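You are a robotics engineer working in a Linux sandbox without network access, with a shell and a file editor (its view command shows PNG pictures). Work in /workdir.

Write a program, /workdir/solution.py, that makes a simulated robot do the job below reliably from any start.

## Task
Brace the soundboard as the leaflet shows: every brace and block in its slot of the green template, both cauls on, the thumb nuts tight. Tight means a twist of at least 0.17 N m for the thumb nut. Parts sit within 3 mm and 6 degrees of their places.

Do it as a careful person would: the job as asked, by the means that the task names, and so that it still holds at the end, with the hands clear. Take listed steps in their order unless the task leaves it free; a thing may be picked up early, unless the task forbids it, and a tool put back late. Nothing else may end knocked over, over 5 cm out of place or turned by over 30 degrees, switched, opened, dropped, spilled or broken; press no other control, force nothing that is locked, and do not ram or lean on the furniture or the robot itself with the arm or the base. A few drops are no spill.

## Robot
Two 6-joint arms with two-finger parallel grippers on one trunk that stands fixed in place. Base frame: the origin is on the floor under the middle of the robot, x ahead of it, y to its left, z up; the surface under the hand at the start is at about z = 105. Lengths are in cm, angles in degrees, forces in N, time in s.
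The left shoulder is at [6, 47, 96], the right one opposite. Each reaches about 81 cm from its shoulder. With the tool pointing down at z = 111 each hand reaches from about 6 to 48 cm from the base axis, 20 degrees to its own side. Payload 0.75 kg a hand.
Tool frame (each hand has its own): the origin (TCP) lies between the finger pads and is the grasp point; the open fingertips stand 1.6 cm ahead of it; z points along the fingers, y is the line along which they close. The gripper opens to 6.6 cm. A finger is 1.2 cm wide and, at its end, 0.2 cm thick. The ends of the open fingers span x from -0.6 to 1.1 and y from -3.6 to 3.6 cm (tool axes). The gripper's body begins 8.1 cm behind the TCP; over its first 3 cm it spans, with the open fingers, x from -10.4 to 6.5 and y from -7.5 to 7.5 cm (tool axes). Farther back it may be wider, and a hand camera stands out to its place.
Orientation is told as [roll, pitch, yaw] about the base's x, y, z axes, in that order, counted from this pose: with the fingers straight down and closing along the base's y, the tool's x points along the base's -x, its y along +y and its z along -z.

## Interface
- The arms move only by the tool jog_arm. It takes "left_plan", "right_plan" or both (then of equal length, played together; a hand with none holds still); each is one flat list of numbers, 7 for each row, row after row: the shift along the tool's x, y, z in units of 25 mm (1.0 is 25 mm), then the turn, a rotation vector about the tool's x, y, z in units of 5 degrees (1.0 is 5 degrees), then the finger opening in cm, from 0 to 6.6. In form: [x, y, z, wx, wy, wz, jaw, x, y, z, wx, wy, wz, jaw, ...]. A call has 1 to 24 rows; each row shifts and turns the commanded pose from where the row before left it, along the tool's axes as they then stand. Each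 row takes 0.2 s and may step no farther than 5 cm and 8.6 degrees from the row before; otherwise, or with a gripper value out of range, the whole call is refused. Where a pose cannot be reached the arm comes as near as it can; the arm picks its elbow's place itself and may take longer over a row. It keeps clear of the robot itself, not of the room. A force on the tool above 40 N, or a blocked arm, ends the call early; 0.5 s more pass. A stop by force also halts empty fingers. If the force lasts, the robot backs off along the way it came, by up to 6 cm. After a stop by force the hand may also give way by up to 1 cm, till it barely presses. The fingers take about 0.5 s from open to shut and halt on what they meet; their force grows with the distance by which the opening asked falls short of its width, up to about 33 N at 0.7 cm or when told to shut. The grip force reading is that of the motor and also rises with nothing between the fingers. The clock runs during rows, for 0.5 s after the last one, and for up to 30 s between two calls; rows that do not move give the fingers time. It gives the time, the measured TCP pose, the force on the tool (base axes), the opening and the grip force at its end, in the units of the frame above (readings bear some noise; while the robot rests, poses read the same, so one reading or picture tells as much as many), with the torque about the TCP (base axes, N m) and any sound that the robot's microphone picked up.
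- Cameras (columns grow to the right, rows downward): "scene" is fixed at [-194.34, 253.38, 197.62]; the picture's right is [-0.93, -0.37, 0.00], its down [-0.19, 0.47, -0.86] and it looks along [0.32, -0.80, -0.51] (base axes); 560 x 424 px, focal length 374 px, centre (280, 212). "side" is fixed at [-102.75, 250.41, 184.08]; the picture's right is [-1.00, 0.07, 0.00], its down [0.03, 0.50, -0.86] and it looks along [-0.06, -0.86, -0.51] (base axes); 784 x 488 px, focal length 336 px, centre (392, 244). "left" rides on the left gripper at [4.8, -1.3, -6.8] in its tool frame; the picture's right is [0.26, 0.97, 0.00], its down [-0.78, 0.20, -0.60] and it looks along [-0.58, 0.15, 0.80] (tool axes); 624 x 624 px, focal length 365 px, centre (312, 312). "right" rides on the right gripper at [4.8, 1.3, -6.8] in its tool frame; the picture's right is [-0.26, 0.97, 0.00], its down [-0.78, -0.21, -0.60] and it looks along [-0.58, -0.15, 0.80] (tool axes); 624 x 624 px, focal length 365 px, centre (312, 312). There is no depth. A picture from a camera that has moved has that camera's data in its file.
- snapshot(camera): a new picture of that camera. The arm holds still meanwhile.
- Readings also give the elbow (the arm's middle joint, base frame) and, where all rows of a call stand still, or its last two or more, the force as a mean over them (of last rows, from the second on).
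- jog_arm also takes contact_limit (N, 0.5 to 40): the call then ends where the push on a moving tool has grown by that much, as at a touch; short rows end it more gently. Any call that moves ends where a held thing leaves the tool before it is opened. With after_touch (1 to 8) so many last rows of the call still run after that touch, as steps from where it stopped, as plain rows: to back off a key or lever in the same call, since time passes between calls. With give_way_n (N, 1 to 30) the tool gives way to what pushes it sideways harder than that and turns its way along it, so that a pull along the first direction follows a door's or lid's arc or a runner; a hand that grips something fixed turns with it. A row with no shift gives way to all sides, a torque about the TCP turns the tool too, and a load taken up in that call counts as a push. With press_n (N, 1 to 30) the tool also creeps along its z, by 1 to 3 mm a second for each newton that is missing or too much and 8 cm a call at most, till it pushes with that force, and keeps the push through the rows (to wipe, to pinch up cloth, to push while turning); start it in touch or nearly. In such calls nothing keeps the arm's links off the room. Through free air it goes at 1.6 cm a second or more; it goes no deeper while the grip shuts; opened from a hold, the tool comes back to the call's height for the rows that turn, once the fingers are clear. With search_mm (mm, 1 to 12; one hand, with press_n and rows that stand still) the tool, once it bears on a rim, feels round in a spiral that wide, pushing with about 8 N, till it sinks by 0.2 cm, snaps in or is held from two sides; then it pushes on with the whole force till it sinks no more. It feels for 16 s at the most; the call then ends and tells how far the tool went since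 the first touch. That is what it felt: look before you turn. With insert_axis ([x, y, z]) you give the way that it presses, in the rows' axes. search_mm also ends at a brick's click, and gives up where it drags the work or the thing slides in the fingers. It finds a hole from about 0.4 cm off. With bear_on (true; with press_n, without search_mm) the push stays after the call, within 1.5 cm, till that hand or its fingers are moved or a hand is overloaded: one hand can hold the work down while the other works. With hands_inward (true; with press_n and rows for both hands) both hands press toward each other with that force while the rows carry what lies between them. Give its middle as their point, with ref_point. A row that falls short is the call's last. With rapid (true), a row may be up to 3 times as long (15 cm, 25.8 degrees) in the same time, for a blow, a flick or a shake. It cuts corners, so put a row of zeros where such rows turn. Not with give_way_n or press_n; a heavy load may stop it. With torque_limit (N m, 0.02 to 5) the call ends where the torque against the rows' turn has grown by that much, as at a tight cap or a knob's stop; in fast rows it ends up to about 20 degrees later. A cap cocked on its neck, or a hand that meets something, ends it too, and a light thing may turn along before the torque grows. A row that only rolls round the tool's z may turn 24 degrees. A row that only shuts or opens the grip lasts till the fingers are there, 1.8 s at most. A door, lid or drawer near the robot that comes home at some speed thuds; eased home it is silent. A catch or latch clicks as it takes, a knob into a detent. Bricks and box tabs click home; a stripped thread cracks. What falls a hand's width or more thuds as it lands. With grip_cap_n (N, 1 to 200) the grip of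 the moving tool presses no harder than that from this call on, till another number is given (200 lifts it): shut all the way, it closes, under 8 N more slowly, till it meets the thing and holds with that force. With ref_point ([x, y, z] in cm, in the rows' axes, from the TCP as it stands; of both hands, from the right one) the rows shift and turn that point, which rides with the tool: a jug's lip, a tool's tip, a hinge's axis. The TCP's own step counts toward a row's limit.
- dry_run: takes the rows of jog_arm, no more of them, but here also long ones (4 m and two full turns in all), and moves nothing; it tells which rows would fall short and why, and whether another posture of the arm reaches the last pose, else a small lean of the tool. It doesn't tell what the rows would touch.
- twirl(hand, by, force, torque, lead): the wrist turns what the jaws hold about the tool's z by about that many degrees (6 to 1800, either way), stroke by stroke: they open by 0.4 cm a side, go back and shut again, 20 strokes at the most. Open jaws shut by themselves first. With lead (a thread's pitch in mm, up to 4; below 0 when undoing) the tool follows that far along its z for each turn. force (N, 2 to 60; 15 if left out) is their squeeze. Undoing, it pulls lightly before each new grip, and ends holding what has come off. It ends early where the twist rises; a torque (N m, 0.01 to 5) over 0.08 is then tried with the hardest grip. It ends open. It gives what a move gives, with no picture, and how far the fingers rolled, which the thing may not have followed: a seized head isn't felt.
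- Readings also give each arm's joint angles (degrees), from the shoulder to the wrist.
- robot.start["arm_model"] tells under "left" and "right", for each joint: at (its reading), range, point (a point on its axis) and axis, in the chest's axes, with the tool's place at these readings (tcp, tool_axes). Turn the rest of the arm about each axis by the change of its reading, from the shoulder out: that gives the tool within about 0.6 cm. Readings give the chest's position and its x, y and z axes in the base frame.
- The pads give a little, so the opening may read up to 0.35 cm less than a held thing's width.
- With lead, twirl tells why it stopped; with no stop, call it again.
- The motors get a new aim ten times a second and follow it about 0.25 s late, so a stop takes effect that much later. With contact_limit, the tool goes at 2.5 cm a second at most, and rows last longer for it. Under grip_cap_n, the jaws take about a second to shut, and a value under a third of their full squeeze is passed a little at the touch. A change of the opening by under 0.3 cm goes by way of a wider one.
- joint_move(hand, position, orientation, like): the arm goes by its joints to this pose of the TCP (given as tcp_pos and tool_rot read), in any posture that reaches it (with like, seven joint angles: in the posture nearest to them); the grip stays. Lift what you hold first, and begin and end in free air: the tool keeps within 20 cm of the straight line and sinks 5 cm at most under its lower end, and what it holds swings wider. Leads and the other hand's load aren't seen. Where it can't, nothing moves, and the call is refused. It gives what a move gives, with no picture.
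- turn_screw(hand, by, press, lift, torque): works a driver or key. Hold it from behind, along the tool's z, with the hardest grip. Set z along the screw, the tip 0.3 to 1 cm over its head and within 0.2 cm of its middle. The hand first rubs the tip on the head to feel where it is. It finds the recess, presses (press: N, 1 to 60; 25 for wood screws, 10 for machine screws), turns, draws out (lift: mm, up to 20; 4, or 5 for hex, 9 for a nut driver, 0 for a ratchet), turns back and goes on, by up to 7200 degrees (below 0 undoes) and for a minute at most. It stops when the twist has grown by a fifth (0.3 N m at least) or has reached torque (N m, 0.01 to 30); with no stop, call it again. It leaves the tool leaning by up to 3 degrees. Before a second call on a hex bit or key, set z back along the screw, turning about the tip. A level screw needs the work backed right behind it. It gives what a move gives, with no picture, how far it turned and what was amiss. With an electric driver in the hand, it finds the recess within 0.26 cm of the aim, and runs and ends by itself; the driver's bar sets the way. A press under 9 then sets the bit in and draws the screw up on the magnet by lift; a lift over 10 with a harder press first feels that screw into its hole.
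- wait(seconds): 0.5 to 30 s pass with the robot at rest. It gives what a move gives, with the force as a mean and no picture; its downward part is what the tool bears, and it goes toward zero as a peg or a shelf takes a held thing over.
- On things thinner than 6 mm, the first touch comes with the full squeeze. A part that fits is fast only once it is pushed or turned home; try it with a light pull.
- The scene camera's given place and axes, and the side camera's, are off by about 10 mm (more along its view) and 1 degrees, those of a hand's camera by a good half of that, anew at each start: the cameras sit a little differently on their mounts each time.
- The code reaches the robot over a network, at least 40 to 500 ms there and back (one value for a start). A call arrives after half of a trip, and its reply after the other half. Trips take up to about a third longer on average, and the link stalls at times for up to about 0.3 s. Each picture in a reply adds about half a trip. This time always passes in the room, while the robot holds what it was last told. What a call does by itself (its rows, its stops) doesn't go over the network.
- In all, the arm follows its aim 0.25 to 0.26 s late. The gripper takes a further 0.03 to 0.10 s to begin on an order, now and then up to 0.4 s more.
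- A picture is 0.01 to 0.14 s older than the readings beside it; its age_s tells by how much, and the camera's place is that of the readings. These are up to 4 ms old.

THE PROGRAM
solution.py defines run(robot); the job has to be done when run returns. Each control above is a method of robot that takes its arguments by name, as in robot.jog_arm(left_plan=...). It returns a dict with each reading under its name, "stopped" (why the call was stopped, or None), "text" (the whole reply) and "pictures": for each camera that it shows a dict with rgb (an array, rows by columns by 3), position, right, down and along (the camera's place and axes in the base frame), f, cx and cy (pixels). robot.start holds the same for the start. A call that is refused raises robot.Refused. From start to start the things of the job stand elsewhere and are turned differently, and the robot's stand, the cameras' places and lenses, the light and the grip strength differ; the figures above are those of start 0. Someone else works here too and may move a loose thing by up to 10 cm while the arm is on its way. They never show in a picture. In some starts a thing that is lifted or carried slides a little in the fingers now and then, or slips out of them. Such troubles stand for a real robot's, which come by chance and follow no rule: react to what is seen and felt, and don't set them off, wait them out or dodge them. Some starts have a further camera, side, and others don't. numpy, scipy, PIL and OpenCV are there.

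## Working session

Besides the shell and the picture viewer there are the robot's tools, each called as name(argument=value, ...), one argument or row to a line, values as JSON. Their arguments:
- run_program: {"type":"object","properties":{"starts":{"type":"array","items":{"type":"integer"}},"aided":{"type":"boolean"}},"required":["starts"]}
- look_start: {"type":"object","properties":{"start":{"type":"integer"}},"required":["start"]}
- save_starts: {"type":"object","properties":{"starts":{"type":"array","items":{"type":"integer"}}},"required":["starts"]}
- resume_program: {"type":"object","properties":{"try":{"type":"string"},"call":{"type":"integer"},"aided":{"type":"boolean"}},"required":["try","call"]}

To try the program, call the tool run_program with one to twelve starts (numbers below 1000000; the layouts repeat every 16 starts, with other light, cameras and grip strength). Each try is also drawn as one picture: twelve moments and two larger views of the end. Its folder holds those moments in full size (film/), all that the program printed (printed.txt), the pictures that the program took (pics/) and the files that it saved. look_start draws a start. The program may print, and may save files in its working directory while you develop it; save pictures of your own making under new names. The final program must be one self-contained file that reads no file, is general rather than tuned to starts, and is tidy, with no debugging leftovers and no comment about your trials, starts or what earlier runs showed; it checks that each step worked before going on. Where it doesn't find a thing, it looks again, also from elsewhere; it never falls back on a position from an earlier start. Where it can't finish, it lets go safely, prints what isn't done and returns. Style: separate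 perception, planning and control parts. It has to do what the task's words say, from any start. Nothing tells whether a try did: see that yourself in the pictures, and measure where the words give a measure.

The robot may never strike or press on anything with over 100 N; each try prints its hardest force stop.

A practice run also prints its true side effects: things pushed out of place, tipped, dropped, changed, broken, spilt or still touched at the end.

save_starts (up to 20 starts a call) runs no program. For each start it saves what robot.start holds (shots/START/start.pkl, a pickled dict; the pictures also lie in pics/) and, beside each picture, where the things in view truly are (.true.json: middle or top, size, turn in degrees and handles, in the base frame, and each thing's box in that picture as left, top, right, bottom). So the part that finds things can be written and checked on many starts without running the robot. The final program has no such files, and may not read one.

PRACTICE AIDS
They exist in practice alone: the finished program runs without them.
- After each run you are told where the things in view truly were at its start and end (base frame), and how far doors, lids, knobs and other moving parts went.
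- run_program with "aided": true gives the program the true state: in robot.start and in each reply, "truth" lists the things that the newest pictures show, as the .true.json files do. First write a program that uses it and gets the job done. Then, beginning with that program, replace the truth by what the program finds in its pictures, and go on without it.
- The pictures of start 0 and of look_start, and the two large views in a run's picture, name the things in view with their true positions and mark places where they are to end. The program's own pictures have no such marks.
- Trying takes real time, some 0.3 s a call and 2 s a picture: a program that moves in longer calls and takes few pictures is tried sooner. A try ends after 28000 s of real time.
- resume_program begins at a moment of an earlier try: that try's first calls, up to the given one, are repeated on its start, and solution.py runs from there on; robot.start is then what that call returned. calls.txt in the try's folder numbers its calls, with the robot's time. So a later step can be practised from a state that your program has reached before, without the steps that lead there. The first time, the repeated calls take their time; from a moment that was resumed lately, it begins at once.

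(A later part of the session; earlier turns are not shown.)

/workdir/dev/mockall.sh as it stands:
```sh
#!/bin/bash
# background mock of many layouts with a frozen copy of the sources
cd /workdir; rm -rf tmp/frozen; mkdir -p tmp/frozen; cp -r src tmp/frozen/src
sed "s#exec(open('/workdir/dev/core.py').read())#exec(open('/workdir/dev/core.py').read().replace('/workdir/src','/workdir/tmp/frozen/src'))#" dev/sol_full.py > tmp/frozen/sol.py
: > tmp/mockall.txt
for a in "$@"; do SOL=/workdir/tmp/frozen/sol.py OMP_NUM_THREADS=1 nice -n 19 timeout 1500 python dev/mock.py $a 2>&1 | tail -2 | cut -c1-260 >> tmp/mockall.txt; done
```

```bash
cd /workdir && (nohup dev/mockall.sh 0 1 8 13 > /dev/null 2>&1 &) ; cat src/a_geometry.py
```

```text
"""Braces a guitar soundboard with two arms.

The program has five parts: geometry (shapes and kinematics), perception (what the hand cameras
show), planning (grasps and paths), control (moving the arms) and the job itself.
Lengths are in cm and angles in degrees. Poses are 4 x 4 matrices in the base frame.
"""
import itertools
from copy import copy
from dataclasses import dataclass, replace

import cv2
import numpy as np
from scipy.interpolate import CubicSpline
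from scipy.ndimage import binary_closing, label, map_coordinates
from scipy.spatial import ConvexHull
from scipy.spatial.transform import Rotation

# ======================================================================================
# Geometry: poses, solids, the board, the parts and the arms
# ======================================================================================

SIDES = ("left", "right")
SIGN = {"left": 1, "right": -1}
UP = np.array([0.0, 0.0, 1.0])


def other(side):
    return "right" if side == "left" else "left"


def unit(v):
    return v / np.maximum(np.linalg.norm(v, axis=-1, keepdims=True), 1e-12)


def rot(axis, angle):
    """Rotation matrices about a coordinate axis, for one angle or an array of them."""
    a = np.radians(angle)
    i, j = (axis + 1) % 3, (axis + 2) % 3
    m = np.zeros(np.shape(a) + (3, 3))
    m[..., axis, axis] = 1
    m[..., i, i] = m[..., j, j] = np.cos(a)
    m[..., j, i] = np.sin(a)
    m[..., i, j] = -np.sin(a)
    return m


def turn(vector):
    return Rotation.from_rotvec(vector, degrees=True).as_matrix()


def turn_vector(matrix):
    return Rotation.from_matrix(matrix).as_rotvec(degrees=True)


def pose(position=(0, 0, 0), rotation=np.eye(3)):
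    t = np.zeros(np.broadcast_shapes(np.shape(position)[:-1], np.shape(rotation)[:-2]) + (4, 4))
    t[..., :3, :3], t[..., :3, 3], t[..., 3, 3] = rotation, position, 1
    return t


def flat_pose(x, y, z, yaw):
    return pose((x, y, z), rot(2, yaw))


def inverse(t):
    r = np.swapaxes(t[..., :3, :3], -1, -2)
    return pose(-(r @ t[..., :3, 3:])[..., 0], r)


def carry(t, points):
    return np.asarray(points) @ t[:3, :3].T + t[:3, 3]


def carry_all(poses, points):
    return points @ np.swapaxes(poses[..., :3, :3], -1, -2) + poses[..., None, :3, 3]


def shifted(t, shift):
    """The pose moved along the base's axes."""
    return pose(t[..., :3, 3] + shift, t[..., :3, :3])


def nudged(t, step):
    """The pose shifted by step[:3] and turned by step[3:], in its own axes."""
    return t @ pose(step[..., :3], turn(step[..., 3:]))


def difference(a, b):
    """The step that nudges pose a onto pose b."""
    d = inverse(a) @ b
    return np.concatenate([d[..., :3, 3], turn_vector(d[..., :3, :3])], axis=-1)


def blend(a, b, share):
    share = np.asarray(share, float)[..., None]
    return nudged(a, share * difference(a, b))


def turned_about(t, point, angles):
    """The pose turned clockwise about the vertical through a point."""
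    return pose(point, rot(2, -np.asarray(angles))) @ shifted(t, -point)


def yaw_of(t):
    return np.degrees(np.arctan2(t[1, 0], t[0, 0]))


def tilt_of(t):
    return np.degrees(np.arccos(np.clip(t[2, 2], -1, 1)))


def laid_flat(t, height):
    return flat_pose(*t[:2, 3], height, yaw_of(t))


class Solid:
    """A convex body, given by its corners."""

    def __init__(self, corners, planes=None):
        self.corners = np.asarray(corners, float)
        self.planes = np.unique(ConvexHull(self.corners).equations.round(6), axis=0) if planes is None else planes

    def moved(self, t):
        normals = self.planes[:, :3] @ t[:3, :3].T
        return Solid(carry(t, self.corners), np.c_[normals, self.planes[:, 3] - normals @ t[:3, 3]])

    def clearance(self, points):
        """A lower bound of each point's distance; negative inside."""
        return (points @ self.planes[:, :3].T + self.planes[:, 3]).max(axis=-1)

    def hides(self, eye, points, margin=0.0):
        """Which points lie behind the body, widened by a margin that leaves the eye outside it."""
        start = self.planes[:, :3] @ eye + self.planes[:, 3]
        start -= min(margin, start.max() - 0.2)
        rate = (points - eye) @ self.planes[:, :3].T
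        rate[np.abs(rate) < 1e-9] = 1e-9
        at = -start / rate
        enter = np.where(rate < 0, at, 0).max(axis=-1)
        leave = np.where(rate > 0, at, 1).min(axis=-1)
        return np.maximum(enter, 0) < np.minimum(leave, 1)


def box(x, y, z):
    return Solid(list(itertools.product(x, y, z)))


def cylinder(radius, bottom, top, centre=(0, 0), facets=24):
    a = np.linspace(0, 2 * np.pi, facets, endpoint=False)
    return Solid([(centre[0] + radius * np.cos(b), centre[1] + radius * np.sin(b), z) for b in a for z in (bottom, top)])


def skin(solid, spacing):
    """Points spread over a convex body's surface."""
    points = [solid.corners]
    for a, b, c in solid.corners[ConvexHull(solid.corners).simplices]:
        n = int(np.ceil(max(np.linalg.norm(a - b), np.linalg.norm(a - c), np.linalg.norm(b - c)) / spacing * 2))
        points.append([(i * a + j * b + (n - i - j) * c) / n for i in range(n + 1) for j in range(n + 1 - i)])
    points = np.vstack(points)
    return points[np.unique(np.round(points / spacing), axis=0, return_index=True)[1]]


# --- The arms ---------------------------------------------------------------------------

CHEST = np.array([0.0, 0.0, 96.0])
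TOOL_DOWN = np.diag([-1.0, 1.0, -1.0])
FLANGE = np.array([[0.0, 0, 1], [0, 1, 0], [-1, 0, 0]])
UPPER_ARM = np.array([6.0, 0.0, 30.0])
FOREARM, HAND = 30.0, 20.0
JOINT_LOW = np.array([-175.0, -104, 13, -175, -105, -175])
JOINT_HIGH = np.array([175.0, 70, 178, 175, 126, 175])
PAD_X, TIP_Z = 0.315, 1.6


def shoulder(side):
    return np.array([6.0, 47.0 * SIGN[side], 96.0])


def arm_chain(side, q):
    """Elbow, wrist and tool pose for joint angles q (..., 6)."""
    s = SIGN[side]
    upper = rot(2, -s * q[..., 0]) @ rot(1, q[..., 1])
    elbow = shoulder(side) + upper @ UPPER_ARM
    fore = upper @ rot(1, q[..., 2] - 90)
    wrist = elbow + FOREARM * fore[..., 0]
    hand = fore @ rot(0, -s * q[..., 3]) @ rot(1, q[..., 4]) @ rot(0, -s * q[..., 5])
    return elbow, wrist, pose(wrist + HAND * hand[..., 0], hand @ FLANGE)


def forward(side, q):
    return arm_chain(side, q)[2]


def backward(side, t):
    """Joint angles for tool poses, and how much farther the wrist could still reach."""
    s = SIGN[side]
    wrist = t[..., :3, 3] - HAND * t[..., :3, 2] - shoulder(side)
    upper, crook = np.linalg.norm(UPPER_ARM), np.arctan2(UPPER_ARM[0], UPPER_ARM[2])
    distance = np.linalg.norm(wrist, axis=-1)
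    bend = np.arccos(np.clip((distance ** 2 - upper ** 2 - FOREARM ** 2) / (2 * upper * FOREARM), -1, 1))
    lean = (np.arctan2(np.hypot(wrist[..., 0], wrist[..., 1]), wrist[..., 2])
            - np.arctan2(FOREARM * np.sin(bend), upper + FOREARM * np.cos(bend)))
    heading = np.arctan2(wrist[..., 1], wrist[..., 0])
    fore = rot(2, np.degrees(heading)) @ rot(1, np.degrees(lean + bend) - 90)
    m = np.swapaxes(fore, -1, -2) @ t[..., :3, :3] @ FLANGE.T
    q = [-s * heading, lean - crook, bend + crook, -s * np.arctan2(m[..., 1, 0], -m[..., 2, 0]),
         np.arccos(np.clip(m[..., 0, 0], -1, 1)), -s * np.arctan2(m[..., 0, 1], m[..., 0, 2])]
    return np.degrees(np.stack(q, axis=-1)), upper + FOREARM - distance


def jacobian(side, q):
    """How the tool moves (shift, turn; its own axes) for one degree of each joint."""
    return difference(forward(side, q), forward(side, q + 0.01 * np.eye(6))).T / 0.01


def tool_pose(position, yaw=0.0, lean=0.0, roll=0.0):
    """Fingers down, then leaning outward along the yaw direction."""
    return pose(position, rot(2, yaw) @ rot(1, -np.asarray(lean)) @ rot(0, roll) @ TOOL_DOWN)


def camera_mount(side):
    s = SIGN[side]
    axes = np.array([[0.2568 * s, 0.9665, 0], [-0.7749, 0.2060 * s, -0.5975], [-0.5776, 0.1532 * s, 0.8019]])
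    return pose((4.775, -1.275 * s, -6.76), Rotation.from_matrix(axes.T).as_matrix())


FINGER_WEDGE = Solid([(0.805, 0, 1.6), (-0.175, 0, 1.6), (0.805, 0.177, 1.6), (-0.175, 0.177, 1.6),
                      (1.45, 0.5, -3.4), (-1.93, 0.5, -3.4), (1.83, 2.38, -3.4), (-1.93, 2.38, -3.4)])
FINGER_ROOT = Solid([(x, y, z) for y in (0.5, 3.0) for x, z in
                     ((1.8, -3.3), (3.0, -4.2), (3.6, -5.5), (3.6, -8.2), (-3.2, -8.2), (-1.95, -3.3))])


def finger_solids(gap, shape=FINGER_WEDGE):
    """Both fingers in the tool's axes."""
    return [shape.moved(pose((0, s * gap / 2, 0), np.diag([1.0, s, 1.0]))) for s in (1, -1)]


# --- The board and the parts ---------------------------------------------------------------

TABLE_Z, BOARD_Z, FLOOR_Z, TEMPLATE_Z = 80.0, 82.0, 82.35, 82.7
SLOT_DEPTH = TEMPLATE_Z - FLOOR_Z
COLLAR_Z, STUD_TOP_Z = 83.92, 86.5
STUDS = [(-13.8, -2.0), (13.8, -2.0), (-13.8, -14.2), (13.8, -14.2)]
SOUND_HOLE = (0.0, -9.0, 3.58)
OUTLINE_RADII = [20.28, 20.32, 20.40, 20.53, 20.68, 20.79, 20.81, 20.71, 20.45, 20.08, 19.57, 18.96, 18.23,
                 17.41, 16.53, 15.59, 14.63, 13.66, 12.80, 12.12, 11.65, 11.42, 11.41, 11.66, 12.27, 13.47,
                 15.29, 17.15, 18.65, 19.77, 20.57, 21.08, 21.33, 21.42, 21.40, 21.34, 21.30]
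SLOT_PLAY = (0.16, 0.10)


@dataclass(eq=False)
class Kind:
    """A kind of part. Its own frame lies in the middle of its foot, x along its length, towards its notch."""
    name: str
    family: str
    size: tuple
    count: int = 1
    notch: float = 0.0

    def __post_init__(self):
        length, width, height = self.size
        self.slim = self.family in ("brace", "caul")
        self.profile = [(-length / 2, height), (length / 2, height)]
        if self.family == "brace":
            flat = length / 2 - min(3.5, 0.22 * length)
            self.profile = [(-length / 2, 0.6 * height), (-flat, height), (flat, height), (length / 2, 0.6 * height)]
        section = self.profile + [(length / 2, 0), (-length / 2, 0)]
        self.solid = Solid([(x, y, z) for y in (-width / 2, width / 2) for x, z in section])
        if self.family == "nut":
            self.solid = Solid(np.vstack([cylinder(*c).corners for c in ((0.7, 0, height), (1.22, 0.55, 1.3), (1.15, 1, height))]))


LOWER_CROSS = Kind("lower cross brace", "brace", (27.5, 0.9, 1.6), notch=3.25)
UPPER_CROSS = Kind("upper cross brace", "brace", (25.5, 0.9, 1.6), notch=2.25)
SHOULDER_BAR = Kind("shoulder bar", "brace", (18.5, 0.9, 1.6))
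LONG_TONE_BAR = Kind("long tone bar", "brace", (15.0, 0.8, 1.3))
SHORT_TONE_BAR = Kind("short tone bar", "brace", (12.0, 0.8, 1.3))
FINGER_BRACE = Kind("finger brace", "brace", (6.2, 0.8, 1.3), 2)
SHORT_BRACE = Kind("short brace", "brace", (4.2, 0.8, 1.3), 4)
NECK_BLOCK = Kind("neck block", "block", (5.5, 3.0, 6.0))
TAIL_BLOCK = Kind("tail block", "block", (5.0, 1.8, 6.5))
CAUL = Kind("caul", "caul", (31.0, 2.2, 1.4), 2)
NUT = Kind("thumb nut", "nut", (2.5, 2.5, 1.4), 4)
KINDS = [LOWER_CROSS, UPPER_CROSS, SHOULDER_BAR, LONG_TONE_BAR, SHORT_TONE_BAR, FINGER_BRACE, SHORT_BRACE,
         NECK_BLOCK, TAIL_BLOCK, CAUL, NUT]
PART_SKIN = {kind: skin(kind.solid, 1.0) for kind in KINDS}

# The slots in the board's frame: kind, x, y and direction.
SLOTS = [(LOWER_CROSS, -2.298, 0.298, -45), (UPPER_CROSS, 1.591, -0.409, -135),
         (LONG_TONE_BAR, -1.39, 8.795, -21), (SHORT_TONE_BAR, 2.205, 12.29, -21), (SHOULDER_BAR, 0, -14.2, 0),
         (FINGER_BRACE, 6.364, -2, -45), (FINGER_BRACE, -6.364, -2, 45),
         (SHORT_BRACE, 9.19, 2.243, -45), (SHORT_BRACE, -9.19, 2.243, 45),
         (SHORT_BRACE, 5, -11, 90), (SHORT_BRACE, -5, -11, 90),
         (NECK_BLOCK, 0, -18.3, 0), (TAIL_BLOCK, 0, 17.9, 0)]

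# Every place that takes a part, in the leaflet's order: the slots, then the cauls, then the nuts.
PLACES = ([(kind, flat_pose(x, y, FLOOR_Z, yaw)) for kind, x, y, yaw in SLOTS]
          + [(CAUL, flat_pose(0, y, COLLAR_Z, 0)) for _, y in STUDS[::2]]
          + [(NUT, flat_pose(x, y, COLLAR_Z + CAUL.size[2], 0)) for x, y in STUDS])


NUT_RUN, NUT_TURN = 0.53, 2180.0    # how far a nut sinks, and about how far it turns, from the top of its thread to the caul


def nut_place(number, turned):
    return shifted(PLACES[number][1], UP * NUT_RUN * np.clip(1 - turned / NUT_TURN, 0, 1))


def template_outline(step=1.5):
    """Points on the template's outer edge, and their outward normals."""
    radius = CubicSpline(np.linspace(0, 180, len(OUTLINE_RADII)), OUTLINE_RADII, bc_type="clamped")

    def at(a):
        return np.c_[np.sin(np.radians(a)), np.cos(np.radians(a))] * radius(np.abs(a))[:, None]

    a = np.arange(-180 + step / 2, 180, step)
    along = unit(at(a + 0.01) - at(a - 0.01))
    return at(a), np.c_[-along[:, 1], along[:, 0]]


def template_edges():
    """Points on every edge of the template, normals that point into the green, and slot numbers."""
    points, normals = template_outline(1.0)
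    spokes = rot(2, np.arange(0, 360, 5))[:, :2, 0]
    points, normals = [points, SOUND_HOLE[:2] + SOUND_HOLE[2] * spokes], [-normals, spokes]
    owner = [np.full(len(points[0]) + len(spokes), -1)]
    for number, (kind, x, y, yaw) in enumerate(SLOTS):
        play = SLOT_PLAY[::-1] if kind.family == "block" else SLOT_PLAY
        half = (np.array(kind.size[:2]) + play) / 2
        for axis, s in itertools.product((0, 1), (1, -1)):
            span = half[1 - axis] - 0.25
            local = np.zeros((max(3, int(span / 0.2)), 2))
            local[:, axis], local[:, 1 - axis] = s * half[axis], np.linspace(-span, span, len(local))
            world = local @ rot(2, yaw)[:2, :2].T + (x, y)
            world = world[np.linalg.norm(world - (0, -2), axis=1) > 1.2]
            points.append(world)
            normals.append(np.tile(s * rot(2, yaw)[:2, axis], (len(world), 1)))
            owner.append(np.full(len(world), number))
    return np.vstack(points), np.vstack(normals), np.concatenate(owner)


def on_green(points):
    """Which points, given in the board's frame, lie over the template and not over one of its openings."""
    flat = points[..., :2]
    bearing = np.degrees(np.abs(np.arctan2(flat[..., 0], flat[..., 1])))
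    green = np.linalg.norm(flat, axis=-1) < np.interp(bearing, np.linspace(0, 180, len(OUTLINE_RADII)), OUTLINE_RADII)
    green &= np.linalg.norm(flat - SOUND_HOLE[:2], axis=-1) > SOUND_HOLE[2]
    for kind, x, y, yaw in SLOTS:
        green &= (np.abs((flat - (x, y)) @ rot(2, yaw)[:2, :2]) > np.array(kind.size[:2]) / 2 + 0.08).any(axis=-1)
    return green


STUD_SOLIDS = [s for c in STUDS for s in (cylinder(0.75, BOARD_Z, COLLAR_Z, c, 8), cylinder(0.3, COLLAR_Z, STUD_TOP_Z, c, 8))]
BOARD_HALF, FOOT_X, FOOT_Y = 16.8, 13.6, 19.5
BOARD_SOLID = box((-BOARD_HALF, BOARD_HALF), (-23.0, 22.0), (TABLE_Z, BOARD_Z))
```

```bash
cd /workdir && cat src/c_parts.py
```

```text
# --- The parts ---------------------------------------------------------------------------------

FLAT = (0, 1, 5)
CAUL_HOLE_RADIUS, NUT_HOLE_RADIUS = 0.4, 0.32
NOTCH_HALF = 0.48
BEVEL = 0.1     # by so much the wooden parts' top edges show lower than their tops


@dataclass(eq=False)
class Part:
    kind: Kind
    pose: np.ndarray
    distance: float = np.inf        # from how far its pose was measured
    notch_votes: float = 0.0        # above zero where the notch is seen on the side that the pose says
    slot: int = None                # the number of the place that it has been put in
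    turned: float = 0.0             # how far a nut has been screwed on
    tight: bool = False

    @property
    def placed(self):
        return self.slot is not None

    @property
    def on_bench(self):
        return self.pose[2, 3] < BOARD_Z - 0.5

    @property
    def solid(self):
        return self.kind.solid.moved(self.pose)

    @property
    def centre(self):
        return carry(self.pose, (0, 0, self.kind.size[2] / 2))

    @property
    def core(self):
        """Points along the part's axis, well inside it."""
        half = self.kind.size[0] / 2 - 0.7
        return carry(self.pose, np.linspace((-half, 0, 0.5), (half, 0, 0.5), int(5 * half) + 2))

    def overlaps(self, other_part):
        return min(self.solid.clearance(other_part.core).min(), other_part.solid.clearance(self.core).min()) < -0.05


def part_lines(kind):
    """A part's edges: both ends, the normals of the faces that meet there, and the rise of the face above a foot edge."""
    length, width, height = kind.size
    lines = []

    def circle(x, radius, z):
        spokes = np.array([(np.cos(a), np.sin(a), 0) for a in np.linspace(0, 2 * np.pi, 33 if radius > 1 else 17)])
        for a, b in zip(spokes, spokes[1:]):
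            face = UP if z == height else unit(a + b)
            lines.append(((x, 0, z) + radius * a, (x, 0, z) + radius * b, face, face, height - z))

    if kind.family == "nut":
        circle(0, 1.16, height)
        circle(0, 1.22, 0.55)
        circle(0, NUT_HOLE_RADIUS, height)
        return [np.array(x, float) for x in zip(*lines)]
    profile = np.array(kind.profile) - (0, BEVEL)
    for s in (1, -1):
        y, side, end = s * width / 2, (0, s, 0), (s, 0, 0)
        for (x0, z0), (x1, z1) in zip(profile, profile[1:]):
            lines.append(((x0, y, z0), (x1, y, z1), unit(np.array([z0 - z1, 0, x1 - x0])), side, 0))
        x, z = s * length / 2, profile[0, 1]
        lines.append(((x, -width / 2, z), (x, width / 2, z), UP, end, 0))
        lines.append(((-length / 2, y, 0), (length / 2, y, 0), side, side, z))
        lines.append(((x, -width / 2, 0), (x, width / 2, 0), end, end, z))
        if kind.family == "block":
            lines += [((x, t * width / 2, 0), (x, t * width / 2, z), end, (0, t, 0), 0) for t in (1, -1)]
        if kind.family == "caul":
            circle(s * STUDS[1][0], CAUL_HOLE_RADIUS, height)
    return [np.array(x, float) for x in zip(*lines)]


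PART_LINES = {kind: part_lines(kind) for kind in KINDS}


def part_edges(view, kind, at, solids=(), reach=2.0, sunk=False):
    """Points (in the part's frame) on the edges that the view shows, their normals in the picture, and their lines."""
    a, b, first, second, rise = PART_LINES[kind]
    sight = unit(carry(inverse(at), view.camera[:3, 3]) - (a + b) / 2)
    facing = np.maximum((sight * first).sum(axis=1), (sight * second).sum(axis=1)) > 0.05
    size = np.linalg.norm(b - a, axis=1)
    counts = np.where(size < 0.6, 1, np.maximum(size / 0.25, 5).astype(int)) * facing
    line = np.repeat(np.arange(len(a)), counts)
    share = np.concatenate([0.06 + 0.88 * (np.arange(n) + 0.5) / max(n, 1) for n in counts])
    points = a[line] + share[:, None] * (b - a)[line]
    world = carry(at, points)
    pixels = view.project(world)
    along = view.project(carry(at, points + 0.01 * (b - a)[line])) - pixels
    normals = unit(np.c_[-along[:, 1], along[:, 0]])
    face = np.abs(((view.project(world + rise[line, None] * at[:3, 2]) - pixels) * normals).sum(axis=1))
    use = ((rise[line] == 0) | (face > 2 * reach + 2)) & (np.linalg.norm(along, axis=1) > 0.004)
    if sunk:
        use &= points[:, 2] > TEMPLATE_Z - FLOOR_Z + 0.1
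    if kind.notch:
        use &= np.abs(np.abs(points[:, 0]) - kind.notch) > NOTCH_HALF + 0.2
    use[use] = view.sees(world[use], solids)
    return points[use], normals[use], line[use]


@dataclass
class Fit:
    """A part's pose as fitted to pictures, its standard errors (own axes) and the share of its edges that were found."""
    pose: np.ndarray
    errors: np.ndarray
    agreement: float


def stepped(at, freedoms, values):
    step = np.zeros(np.shape(values)[:-1] + (6,))
    step[..., list(freedoms)] = values
    return nudged(at, step)


def fit_part(kind, guess, views, solids=(), freedoms=FLAT, spread=(0.5, 0.5, 0.5, 5, 5, 5), reaches=(4, 2.5, 2), sunk=False):
    """Moves a part that is already within a few pixels onto the edges in the pictures."""
    prior = prior_of(np.array(spread)[list(freedoms)])
    values = np.zeros(len(freedoms))
    for reach in reaches:
        now = stepped(guess, freedoms, values)
        matches, tried = [], 0
        for view in views:
            points, normals, _ = part_edges(view, kind, now, solids, reach, sunk)
            if len(points):
                found, strength = find_steps(view.colours, view.project(carry(now, points)), normals, reach)
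                matches.append((view, *(x[strength > 5] for x in (points, normals, found))))
                tried += len(points)
        if sum(len(m[1]) for m in matches) < 8:
            return None

        def misfit(x):
            at = stepped(guess, freedoms, x)
            return np.concatenate([((v.project(carry(at, p)) - f) * n).sum(axis=1) for v, p, n, f in matches])

        values, information, left = robust_fit(misfit, values, max(0.6, reach / 4), prior, 3)
    errors = np.zeros(6)
    errors[list(freedoms)] = np.sqrt(np.diag(np.linalg.inv(information / 4 + prior)))
    return Fit(stepped(guess, freedoms, values), errors, (np.abs(left) < 1.2).sum() / tried)


def believed_step(kind, guess, fit, view):
    """The step from a guess to a fit. Along the part it is cut down where an error of height would look the same."""
    step = difference(guess, fit.pose)
    ends = np.array([(s * kind.size[0] / 2, 0, kind.profile[0][1]) for s in (1, -1)])
    sight = (ends - carry(inverse(guess), view.camera[:3, 3]))[view.in_frame(view.project(carry(guess, ends)))]
    slope = np.abs(sight[:, 0] / sight[:, 2]).min(initial=9) * (kind is not NUT)
    step[0] /= 1 + (slope / 1.1) ** 2 + (fit.errors[0] / 0.07) ** 2
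    return step


def search_part(kind, guess, view, freedoms, extents, solids=(), sunk=False):
    """The pose, within so much of the guess, whose edges the picture shows most clearly."""
    grid = np.array(list(itertools.product(np.linspace(-1, 1, 9), repeat=len(freedoms))))
    for shrink, blur in ((1.0, 2.5), (0.3, 1.2)):
        points, normals, _ = part_edges(view, kind, guess, solids, 2.0, sunk)
        if len(points) < 8:
            break
        poses = stepped(guess, freedoms, grid * extents * shrink)
        columns, rows = np.moveaxis(np.clip(view.project(carry_all(poses, points)), 0, view.size - 1).astype(int), -1, 0)
        down, right = np.gradient(cv2.GaussianBlur(view.colours, (0, 0), blur), axis=(0, 1))
        strength = blur * np.linalg.norm(right[rows, columns] * normals[:, :1] + down[rows, columns] * normals[:, 1:], axis=-1)
        score = np.tanh(strength * (view.near_finger[rows, columns] == 0) / 14).mean(axis=1)
        guess = poses[(score * (1 - 0.03 * shrink * (grid ** 2).sum(axis=1))).argmax()]
    return guess


def notch_vote(view, kind, at, solids=()):
    """How much more clearly the notch shows on the side that the pose says than on the other."""
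    eye = carry(inverse(at), view.camera[:3, 3])
    contrast = []
    for x in (kind.notch, -kind.notch):
        along = x + np.arange(-2.0, 2.01, 0.1)
        if kind is LOWER_CROSS:
            points = np.c_[along, np.zeros(len(along)), np.full(len(along), kind.size[2])]
        else:
            points = np.c_[along, np.full(len(along), np.sign(eye[1]) * kind.size[1] / 2), np.full(len(along), 0.45)]
            sight = eye - points[len(points) // 2]
            if abs(sight[1]) * view.focal / (sight @ sight) < 1.5:
                return 0.0
        if not view.sees(carry(at, points), solids).all():
            return 0.0
        colours = np.log(sample(view.colours, view.project(carry(at, points))) + 10)
        inner = np.abs(along - x) < 0.75
        spread = np.linalg.norm(colours - np.median(colours[~inner], axis=0), axis=1)
        contrast.append(np.percentile(spread[inner], 75) - np.percentile(spread[~inner], 60))
    return float(np.clip((contrast[0] - contrast[1]) / 0.2, -1, 1))


def tints(view):
    """Red and blue against green, and the brightness, as logarithms."""
    r, g, b = (np.log(c + 4) for c in view.channels(0.8))
    return np.dstack([r - g, b - g, g])


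def bench_samples(view):
    """The tints of pixels that may be the bench."""
    t = tints(view)[::6, ::6].reshape(-1, 3)
    return t[(t[:, 0] > 0.05) & (t[:, 1] < -0.28) & (t[:, 2] > 3.8)]


def bench_tint(samples):
    """The commonest of the tints."""
    centre = np.median(samples, axis=0)
    for width in (0.15, 0.08, 0.05):
        centre = np.median(samples[np.abs(samples[:, 1] - centre[1]) < width], axis=0)
    return centre


class Colouring:
    """A picture sorted by colour, measured against the bench's."""

    def __init__(self, view, bench, solids):
        red, blue, light = np.moveaxis(tints(view) - bench, 2, 0)
        self.view, self.blue, self.light = view, blue, light
        self.tints = np.dstack([red, blue, light])
        self.hidden = view.finger_mask(0.2)
        for solid in solids:
            self.hidden |= view.silhouette(solid)
        self.bare = (np.abs(blue) < 0.09) & (np.abs(red) < 0.12) & (light > -0.9) & ~self.hidden
        level = np.median(light[self.bare]) if self.bare.any() else 0.0
        self.light -= level
        on_bench = np.zeros(red.shape, np.uint8)
        area = cv2.morphologyEx(self.bare.astype(np.uint8), cv2.MORPH_OPEN, np.ones((7, 7)))
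        if area.any():
            cv2.fillConvexPoly(on_bench, cv2.convexHull(cv2.findNonZero(area)), 1)
        wood = ((blue > 0.1) | (self.light < -0.85)) & (red > np.where(self.light > 0.2, -0.45, -0.25))
        self.covered = self.hidden.copy()
        self.hidden |= cv2.erode(on_bench, np.ones((7, 7))) == 0
        self.red = cv2.morphologyEx((wood & (red > 0.045) & (self.light > -1.0) | (red > 0.13)).astype(np.uint8),
                                    cv2.MORPH_OPEN, np.ones((5, 5))) > 0
        rest = ((wood | (blue < -0.12)) & ~(cv2.dilate(self.red.astype(np.uint8), np.ones((5, 5))) > 0)).astype(np.uint8)
        inland = cv2.erode(on_bench, np.ones((41, 41))) > 0
        broad = cv2.morphologyEx(cv2.morphologyEx(rest, cv2.MORPH_CLOSE, np.ones((3, 3))) & ~self.hidden, cv2.MORPH_OPEN, np.ones((9, 9)))
        self.rest = np.where(inland, rest, broad) > 0

    def blobs(self):
        """Each patch that may be a part, whether it has the blocks' red, and whether all of its length shows."""
        for mask, red in ((self.red, True), (self.rest, False)):
            cover = (self.covered | (self.red & (not red))).astype(np.uint8)
            cover = cv2.dilate(cover, np.ones((9, 9)), borderValue=1)
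            mask = cv2.morphologyEx((mask & ~self.hidden).astype(np.uint8), cv2.MORPH_OPEN, np.ones((3, 3)))
            count, labels, stats, _ = cv2.connectedComponentsWithStats(cv2.morphologyEx(mask, cv2.MORPH_CLOSE, np.ones((3, 3))))
            for n in range(1, count):
                if 60 < stats[n, cv2.CC_STAT_AREA] < 90000:
                    pixels = np.argwhere(labels == n)
                    spread = pixels - pixels.mean(axis=0)
                    along = spread @ np.linalg.eigh(spread.T @ spread)[1][:, 1]
                    cut = cover[tuple(pixels.T)] > 0
                    at_end = (along < along.min() + 5) | (along > along.max() - 5) | red
                    yield labels == n, red, (cut & at_end).sum() < 3 + 0.02 * len(pixels) * red and cut.mean() < 0.3


def along_axis(colouring, at, reach, known):
    """Places along a slim part's axis, their pixels, and which of them look like those within the known reach."""
    along = np.arange(-reach, reach, 0.2)
    pixels = colouring.view.project(carry(at, along[:, None] * (1, 0, 0) + 0.6 * UP))
    shown = colouring.view.in_frame(pixels) & ~marked(colouring.covered, pixels)
    colours, core = sample(colouring.tints, pixels), shown & (np.abs(along) < known)
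    if not core.any():
        return along, pixels, shown, core
    return along, pixels, shown, shown & (np.abs(colours - np.median(colours[core], axis=0)) < (0.08, 0.1, 0.35)).all(axis=1)


def wrong_length(colouring, part):
    """Over what length the bench shows where a slim part should lie, or its colour goes on beyond its ends."""
    half = part.kind.size[0] / 2
    along, pixels, shown, alike = along_axis(colouring, part.pose, half + 3, half - 0.6)
    beyond = alike & ~marked(colouring.view.silhouette(part.solid), pixels)
    wrong = np.where(np.abs(along) < half, shown & marked(colouring.bare, pixels), beyond)
    return 0.2 * (wrong & (np.abs(np.abs(along) - half) > 0.5)).sum()


def footprint(view, blob, height):
    """The middle, length, width and direction of a patch, taken to lie at that height."""
    pixels = cv2.findNonZero(blob.astype(np.uint8))[:, 0] + 0.5
    (x, y), (a, b), yaw = cv2.minAreaRect(view.on_plane(pixels, height)[:, :2].astype(np.float32))
    return x, y, max(a, b), min(a, b), yaw + (90 if b > a else 0)


def blob_guesses(colouring, blob, red):
    """The kinds and poses that a patch's size and colour allow."""
    if red:
        x, y, length, _, _ = footprint(colouring.view, blob, TABLE_Z + 3.0)
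        if 3.5 < length < 22:
            return [(kind, flat_pose(x, y, TABLE_Z, yaw)) for kind in (NECK_BLOCK, TAIL_BLOCK) for yaw in range(0, 180, 30)]
        return []
    x, y, length, width, yaw = footprint(colouring.view, blob, TABLE_Z + 0.7)
    bright = np.percentile(colouring.light[blob], 85) > 0.12
    brassy = (colouring.blue[blob] < -0.12).mean()
    kinds = [k for k in KINDS if k.family == ("brace" if bright else "caul") and -1.2 < length - k.size[0] < 2.5 and brassy < 0.2]
    if 2 < width and length < 6 and (bright or brassy > 0.2):
        kinds.append(NUT)
    return [(kind, flat_pose(x, y, TABLE_Z, yaw)) for kind in kinds]


def fit_blob(colouring, blob, kind, guess):
    """Lays a part's outline on a patch's. Gives the pose and the share of their areas that they have in common."""
    view = colouring.view
    image = cv2.GaussianBlur(blob.astype(np.float32) * 100, (0, 0), 1.2)
    scale = view.focal / np.linalg.norm(guess[:3, 3] - view.camera[:3, 3])
    values = np.zeros(3)
    for reach in (1.2, 0.8, 0.5, 0.3) if kind.family == "block" else (0.7, 0.35):
        now = stepped(guess, FLAT, values)
        points, normals = outline_points(view, kind.solid.moved(now).corners, 4)
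        pixels = view.project(points)
        found, strength = find_steps(image, pixels, normals, max(2.0, reach * scale))
        use = (strength > 8) & ~marked(colouring.hidden, found + 3 * normals)
        if use.sum() < 6:
            return guess, 0.0
        points, normals, found = carry(inverse(now), points[use]), normals[use], found[use]
        values = robust_fit(lambda x: ((view.project(carry(stepped(guess, FLAT, x), points)) - found) * normals).sum(axis=1),
                            values, max(1.0, reach * scale / 2), prior_of(2, 2, 40), 2)[0]
    at = stepped(guess, FLAT, values)
    shown = view.silhouette(kind.solid.moved(at)) & ~colouring.hidden
    return at, (shown & blob).sum() / (shown | blob).sum()


def match_blob(colouring, blob, red):
    """The part whose outline is that of a patch, if there is one."""
    tries = [(*fit_blob(colouring, blob, kind, guess), kind) for kind, guess in blob_guesses(colouring, blob, red)]
    at, overlap, kind = max(tries, key=lambda t: t[1], default=(None, 0, None))
    fit = overlap > 0.68 and fit_part(kind, at, [colouring.view])
    if fit and fit.agreement > 0.58:
        part = Part(kind, fit.pose)
        return part if not kind.slim or wrong_length(colouring, part) < 0.7 else None
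    return None


def trace_blob(colouring, blob):
    """Finds a slim part by following its colour along its axis, where its patch runs over or into the bench's edge."""
    view = colouring.view
    pale = cv2.morphologyEx((blob & (colouring.blue > 0.2) & (colouring.light > 0.12)).astype(np.uint8), cv2.MORPH_OPEN, np.ones((3, 3)))
    _, labels, stats, _ = cv2.connectedComponentsWithStats(pale)
    pieces = [(labels == n, "brace") for n in 1 + np.argsort(-stats[1:, cv2.CC_STAT_AREA])[:2]] + [(blob, "caul")]
    for piece, family in pieces:
        x, y, length, width, yaw = footprint(view, piece, TABLE_Z + 1.1)
        at = flat_pose(x, y, TABLE_Z, yaw)
        if length < 2.5 * width or not 0.5 < width < 4 or np.linalg.norm(at[:3, 3] - view.camera[:3, 3]) > 50:
            continue
        along, _, shown, alike = along_axis(colouring, at, 32, length / 2)
        stretches = label(binary_closing(alike, np.ones(8)))[0]
        stretch = np.flatnonzero((stretches == stretches[len(along) // 2]) & (stretches > 0))
        if not len(stretch) or not shown[max(stretch[0] - 8, 0):stretch[-1] + 9].all():
            continue
        for kind in KINDS:
            if kind.family == family and -0.8 < np.ptp(along[stretch]) - kind.size[0] < 1.1:
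                guess = search_part(kind, at @ pose((along[stretch].mean(), 0, 0)), view, FLAT, (0.5, 0.5, 30 / length))
                fit = fit_part(kind, guess, [view])
                if fit and fit.agreement > 0.72:
                    return Part(kind, fit.pose)
    return None


def spot_parts(colouring):
    """The loose parts that a picture shows from end to end, and where on the bench it shows other patches."""
    view, parts, glimpses = colouring.view, [], []
    for blob, red, whole in colouring.blobs():
        part = (whole and match_blob(colouring, blob, red)) or (not red and blob.sum() > 250 and trace_blob(colouring, blob))
        if part:
            part.distance = np.linalg.norm(part.pose[:3, 3] - view.camera[:3, 3])
            part.notch_votes = notch_vote(view, part.kind, part.pose) if part.kind.notch else 0.0
            parts.append(part)
        else:
            core = cv2.morphologyEx(blob.astype(np.uint8), cv2.MORPH_OPEN, np.ones((5, 5)))
            glimpses.append(view.on_plane(np.argwhere(core)[::10, ::-1], TABLE_Z + (3.0 if red else 0.7)))
    return parts, [g for g in glimpses if len(g) > 10]
```

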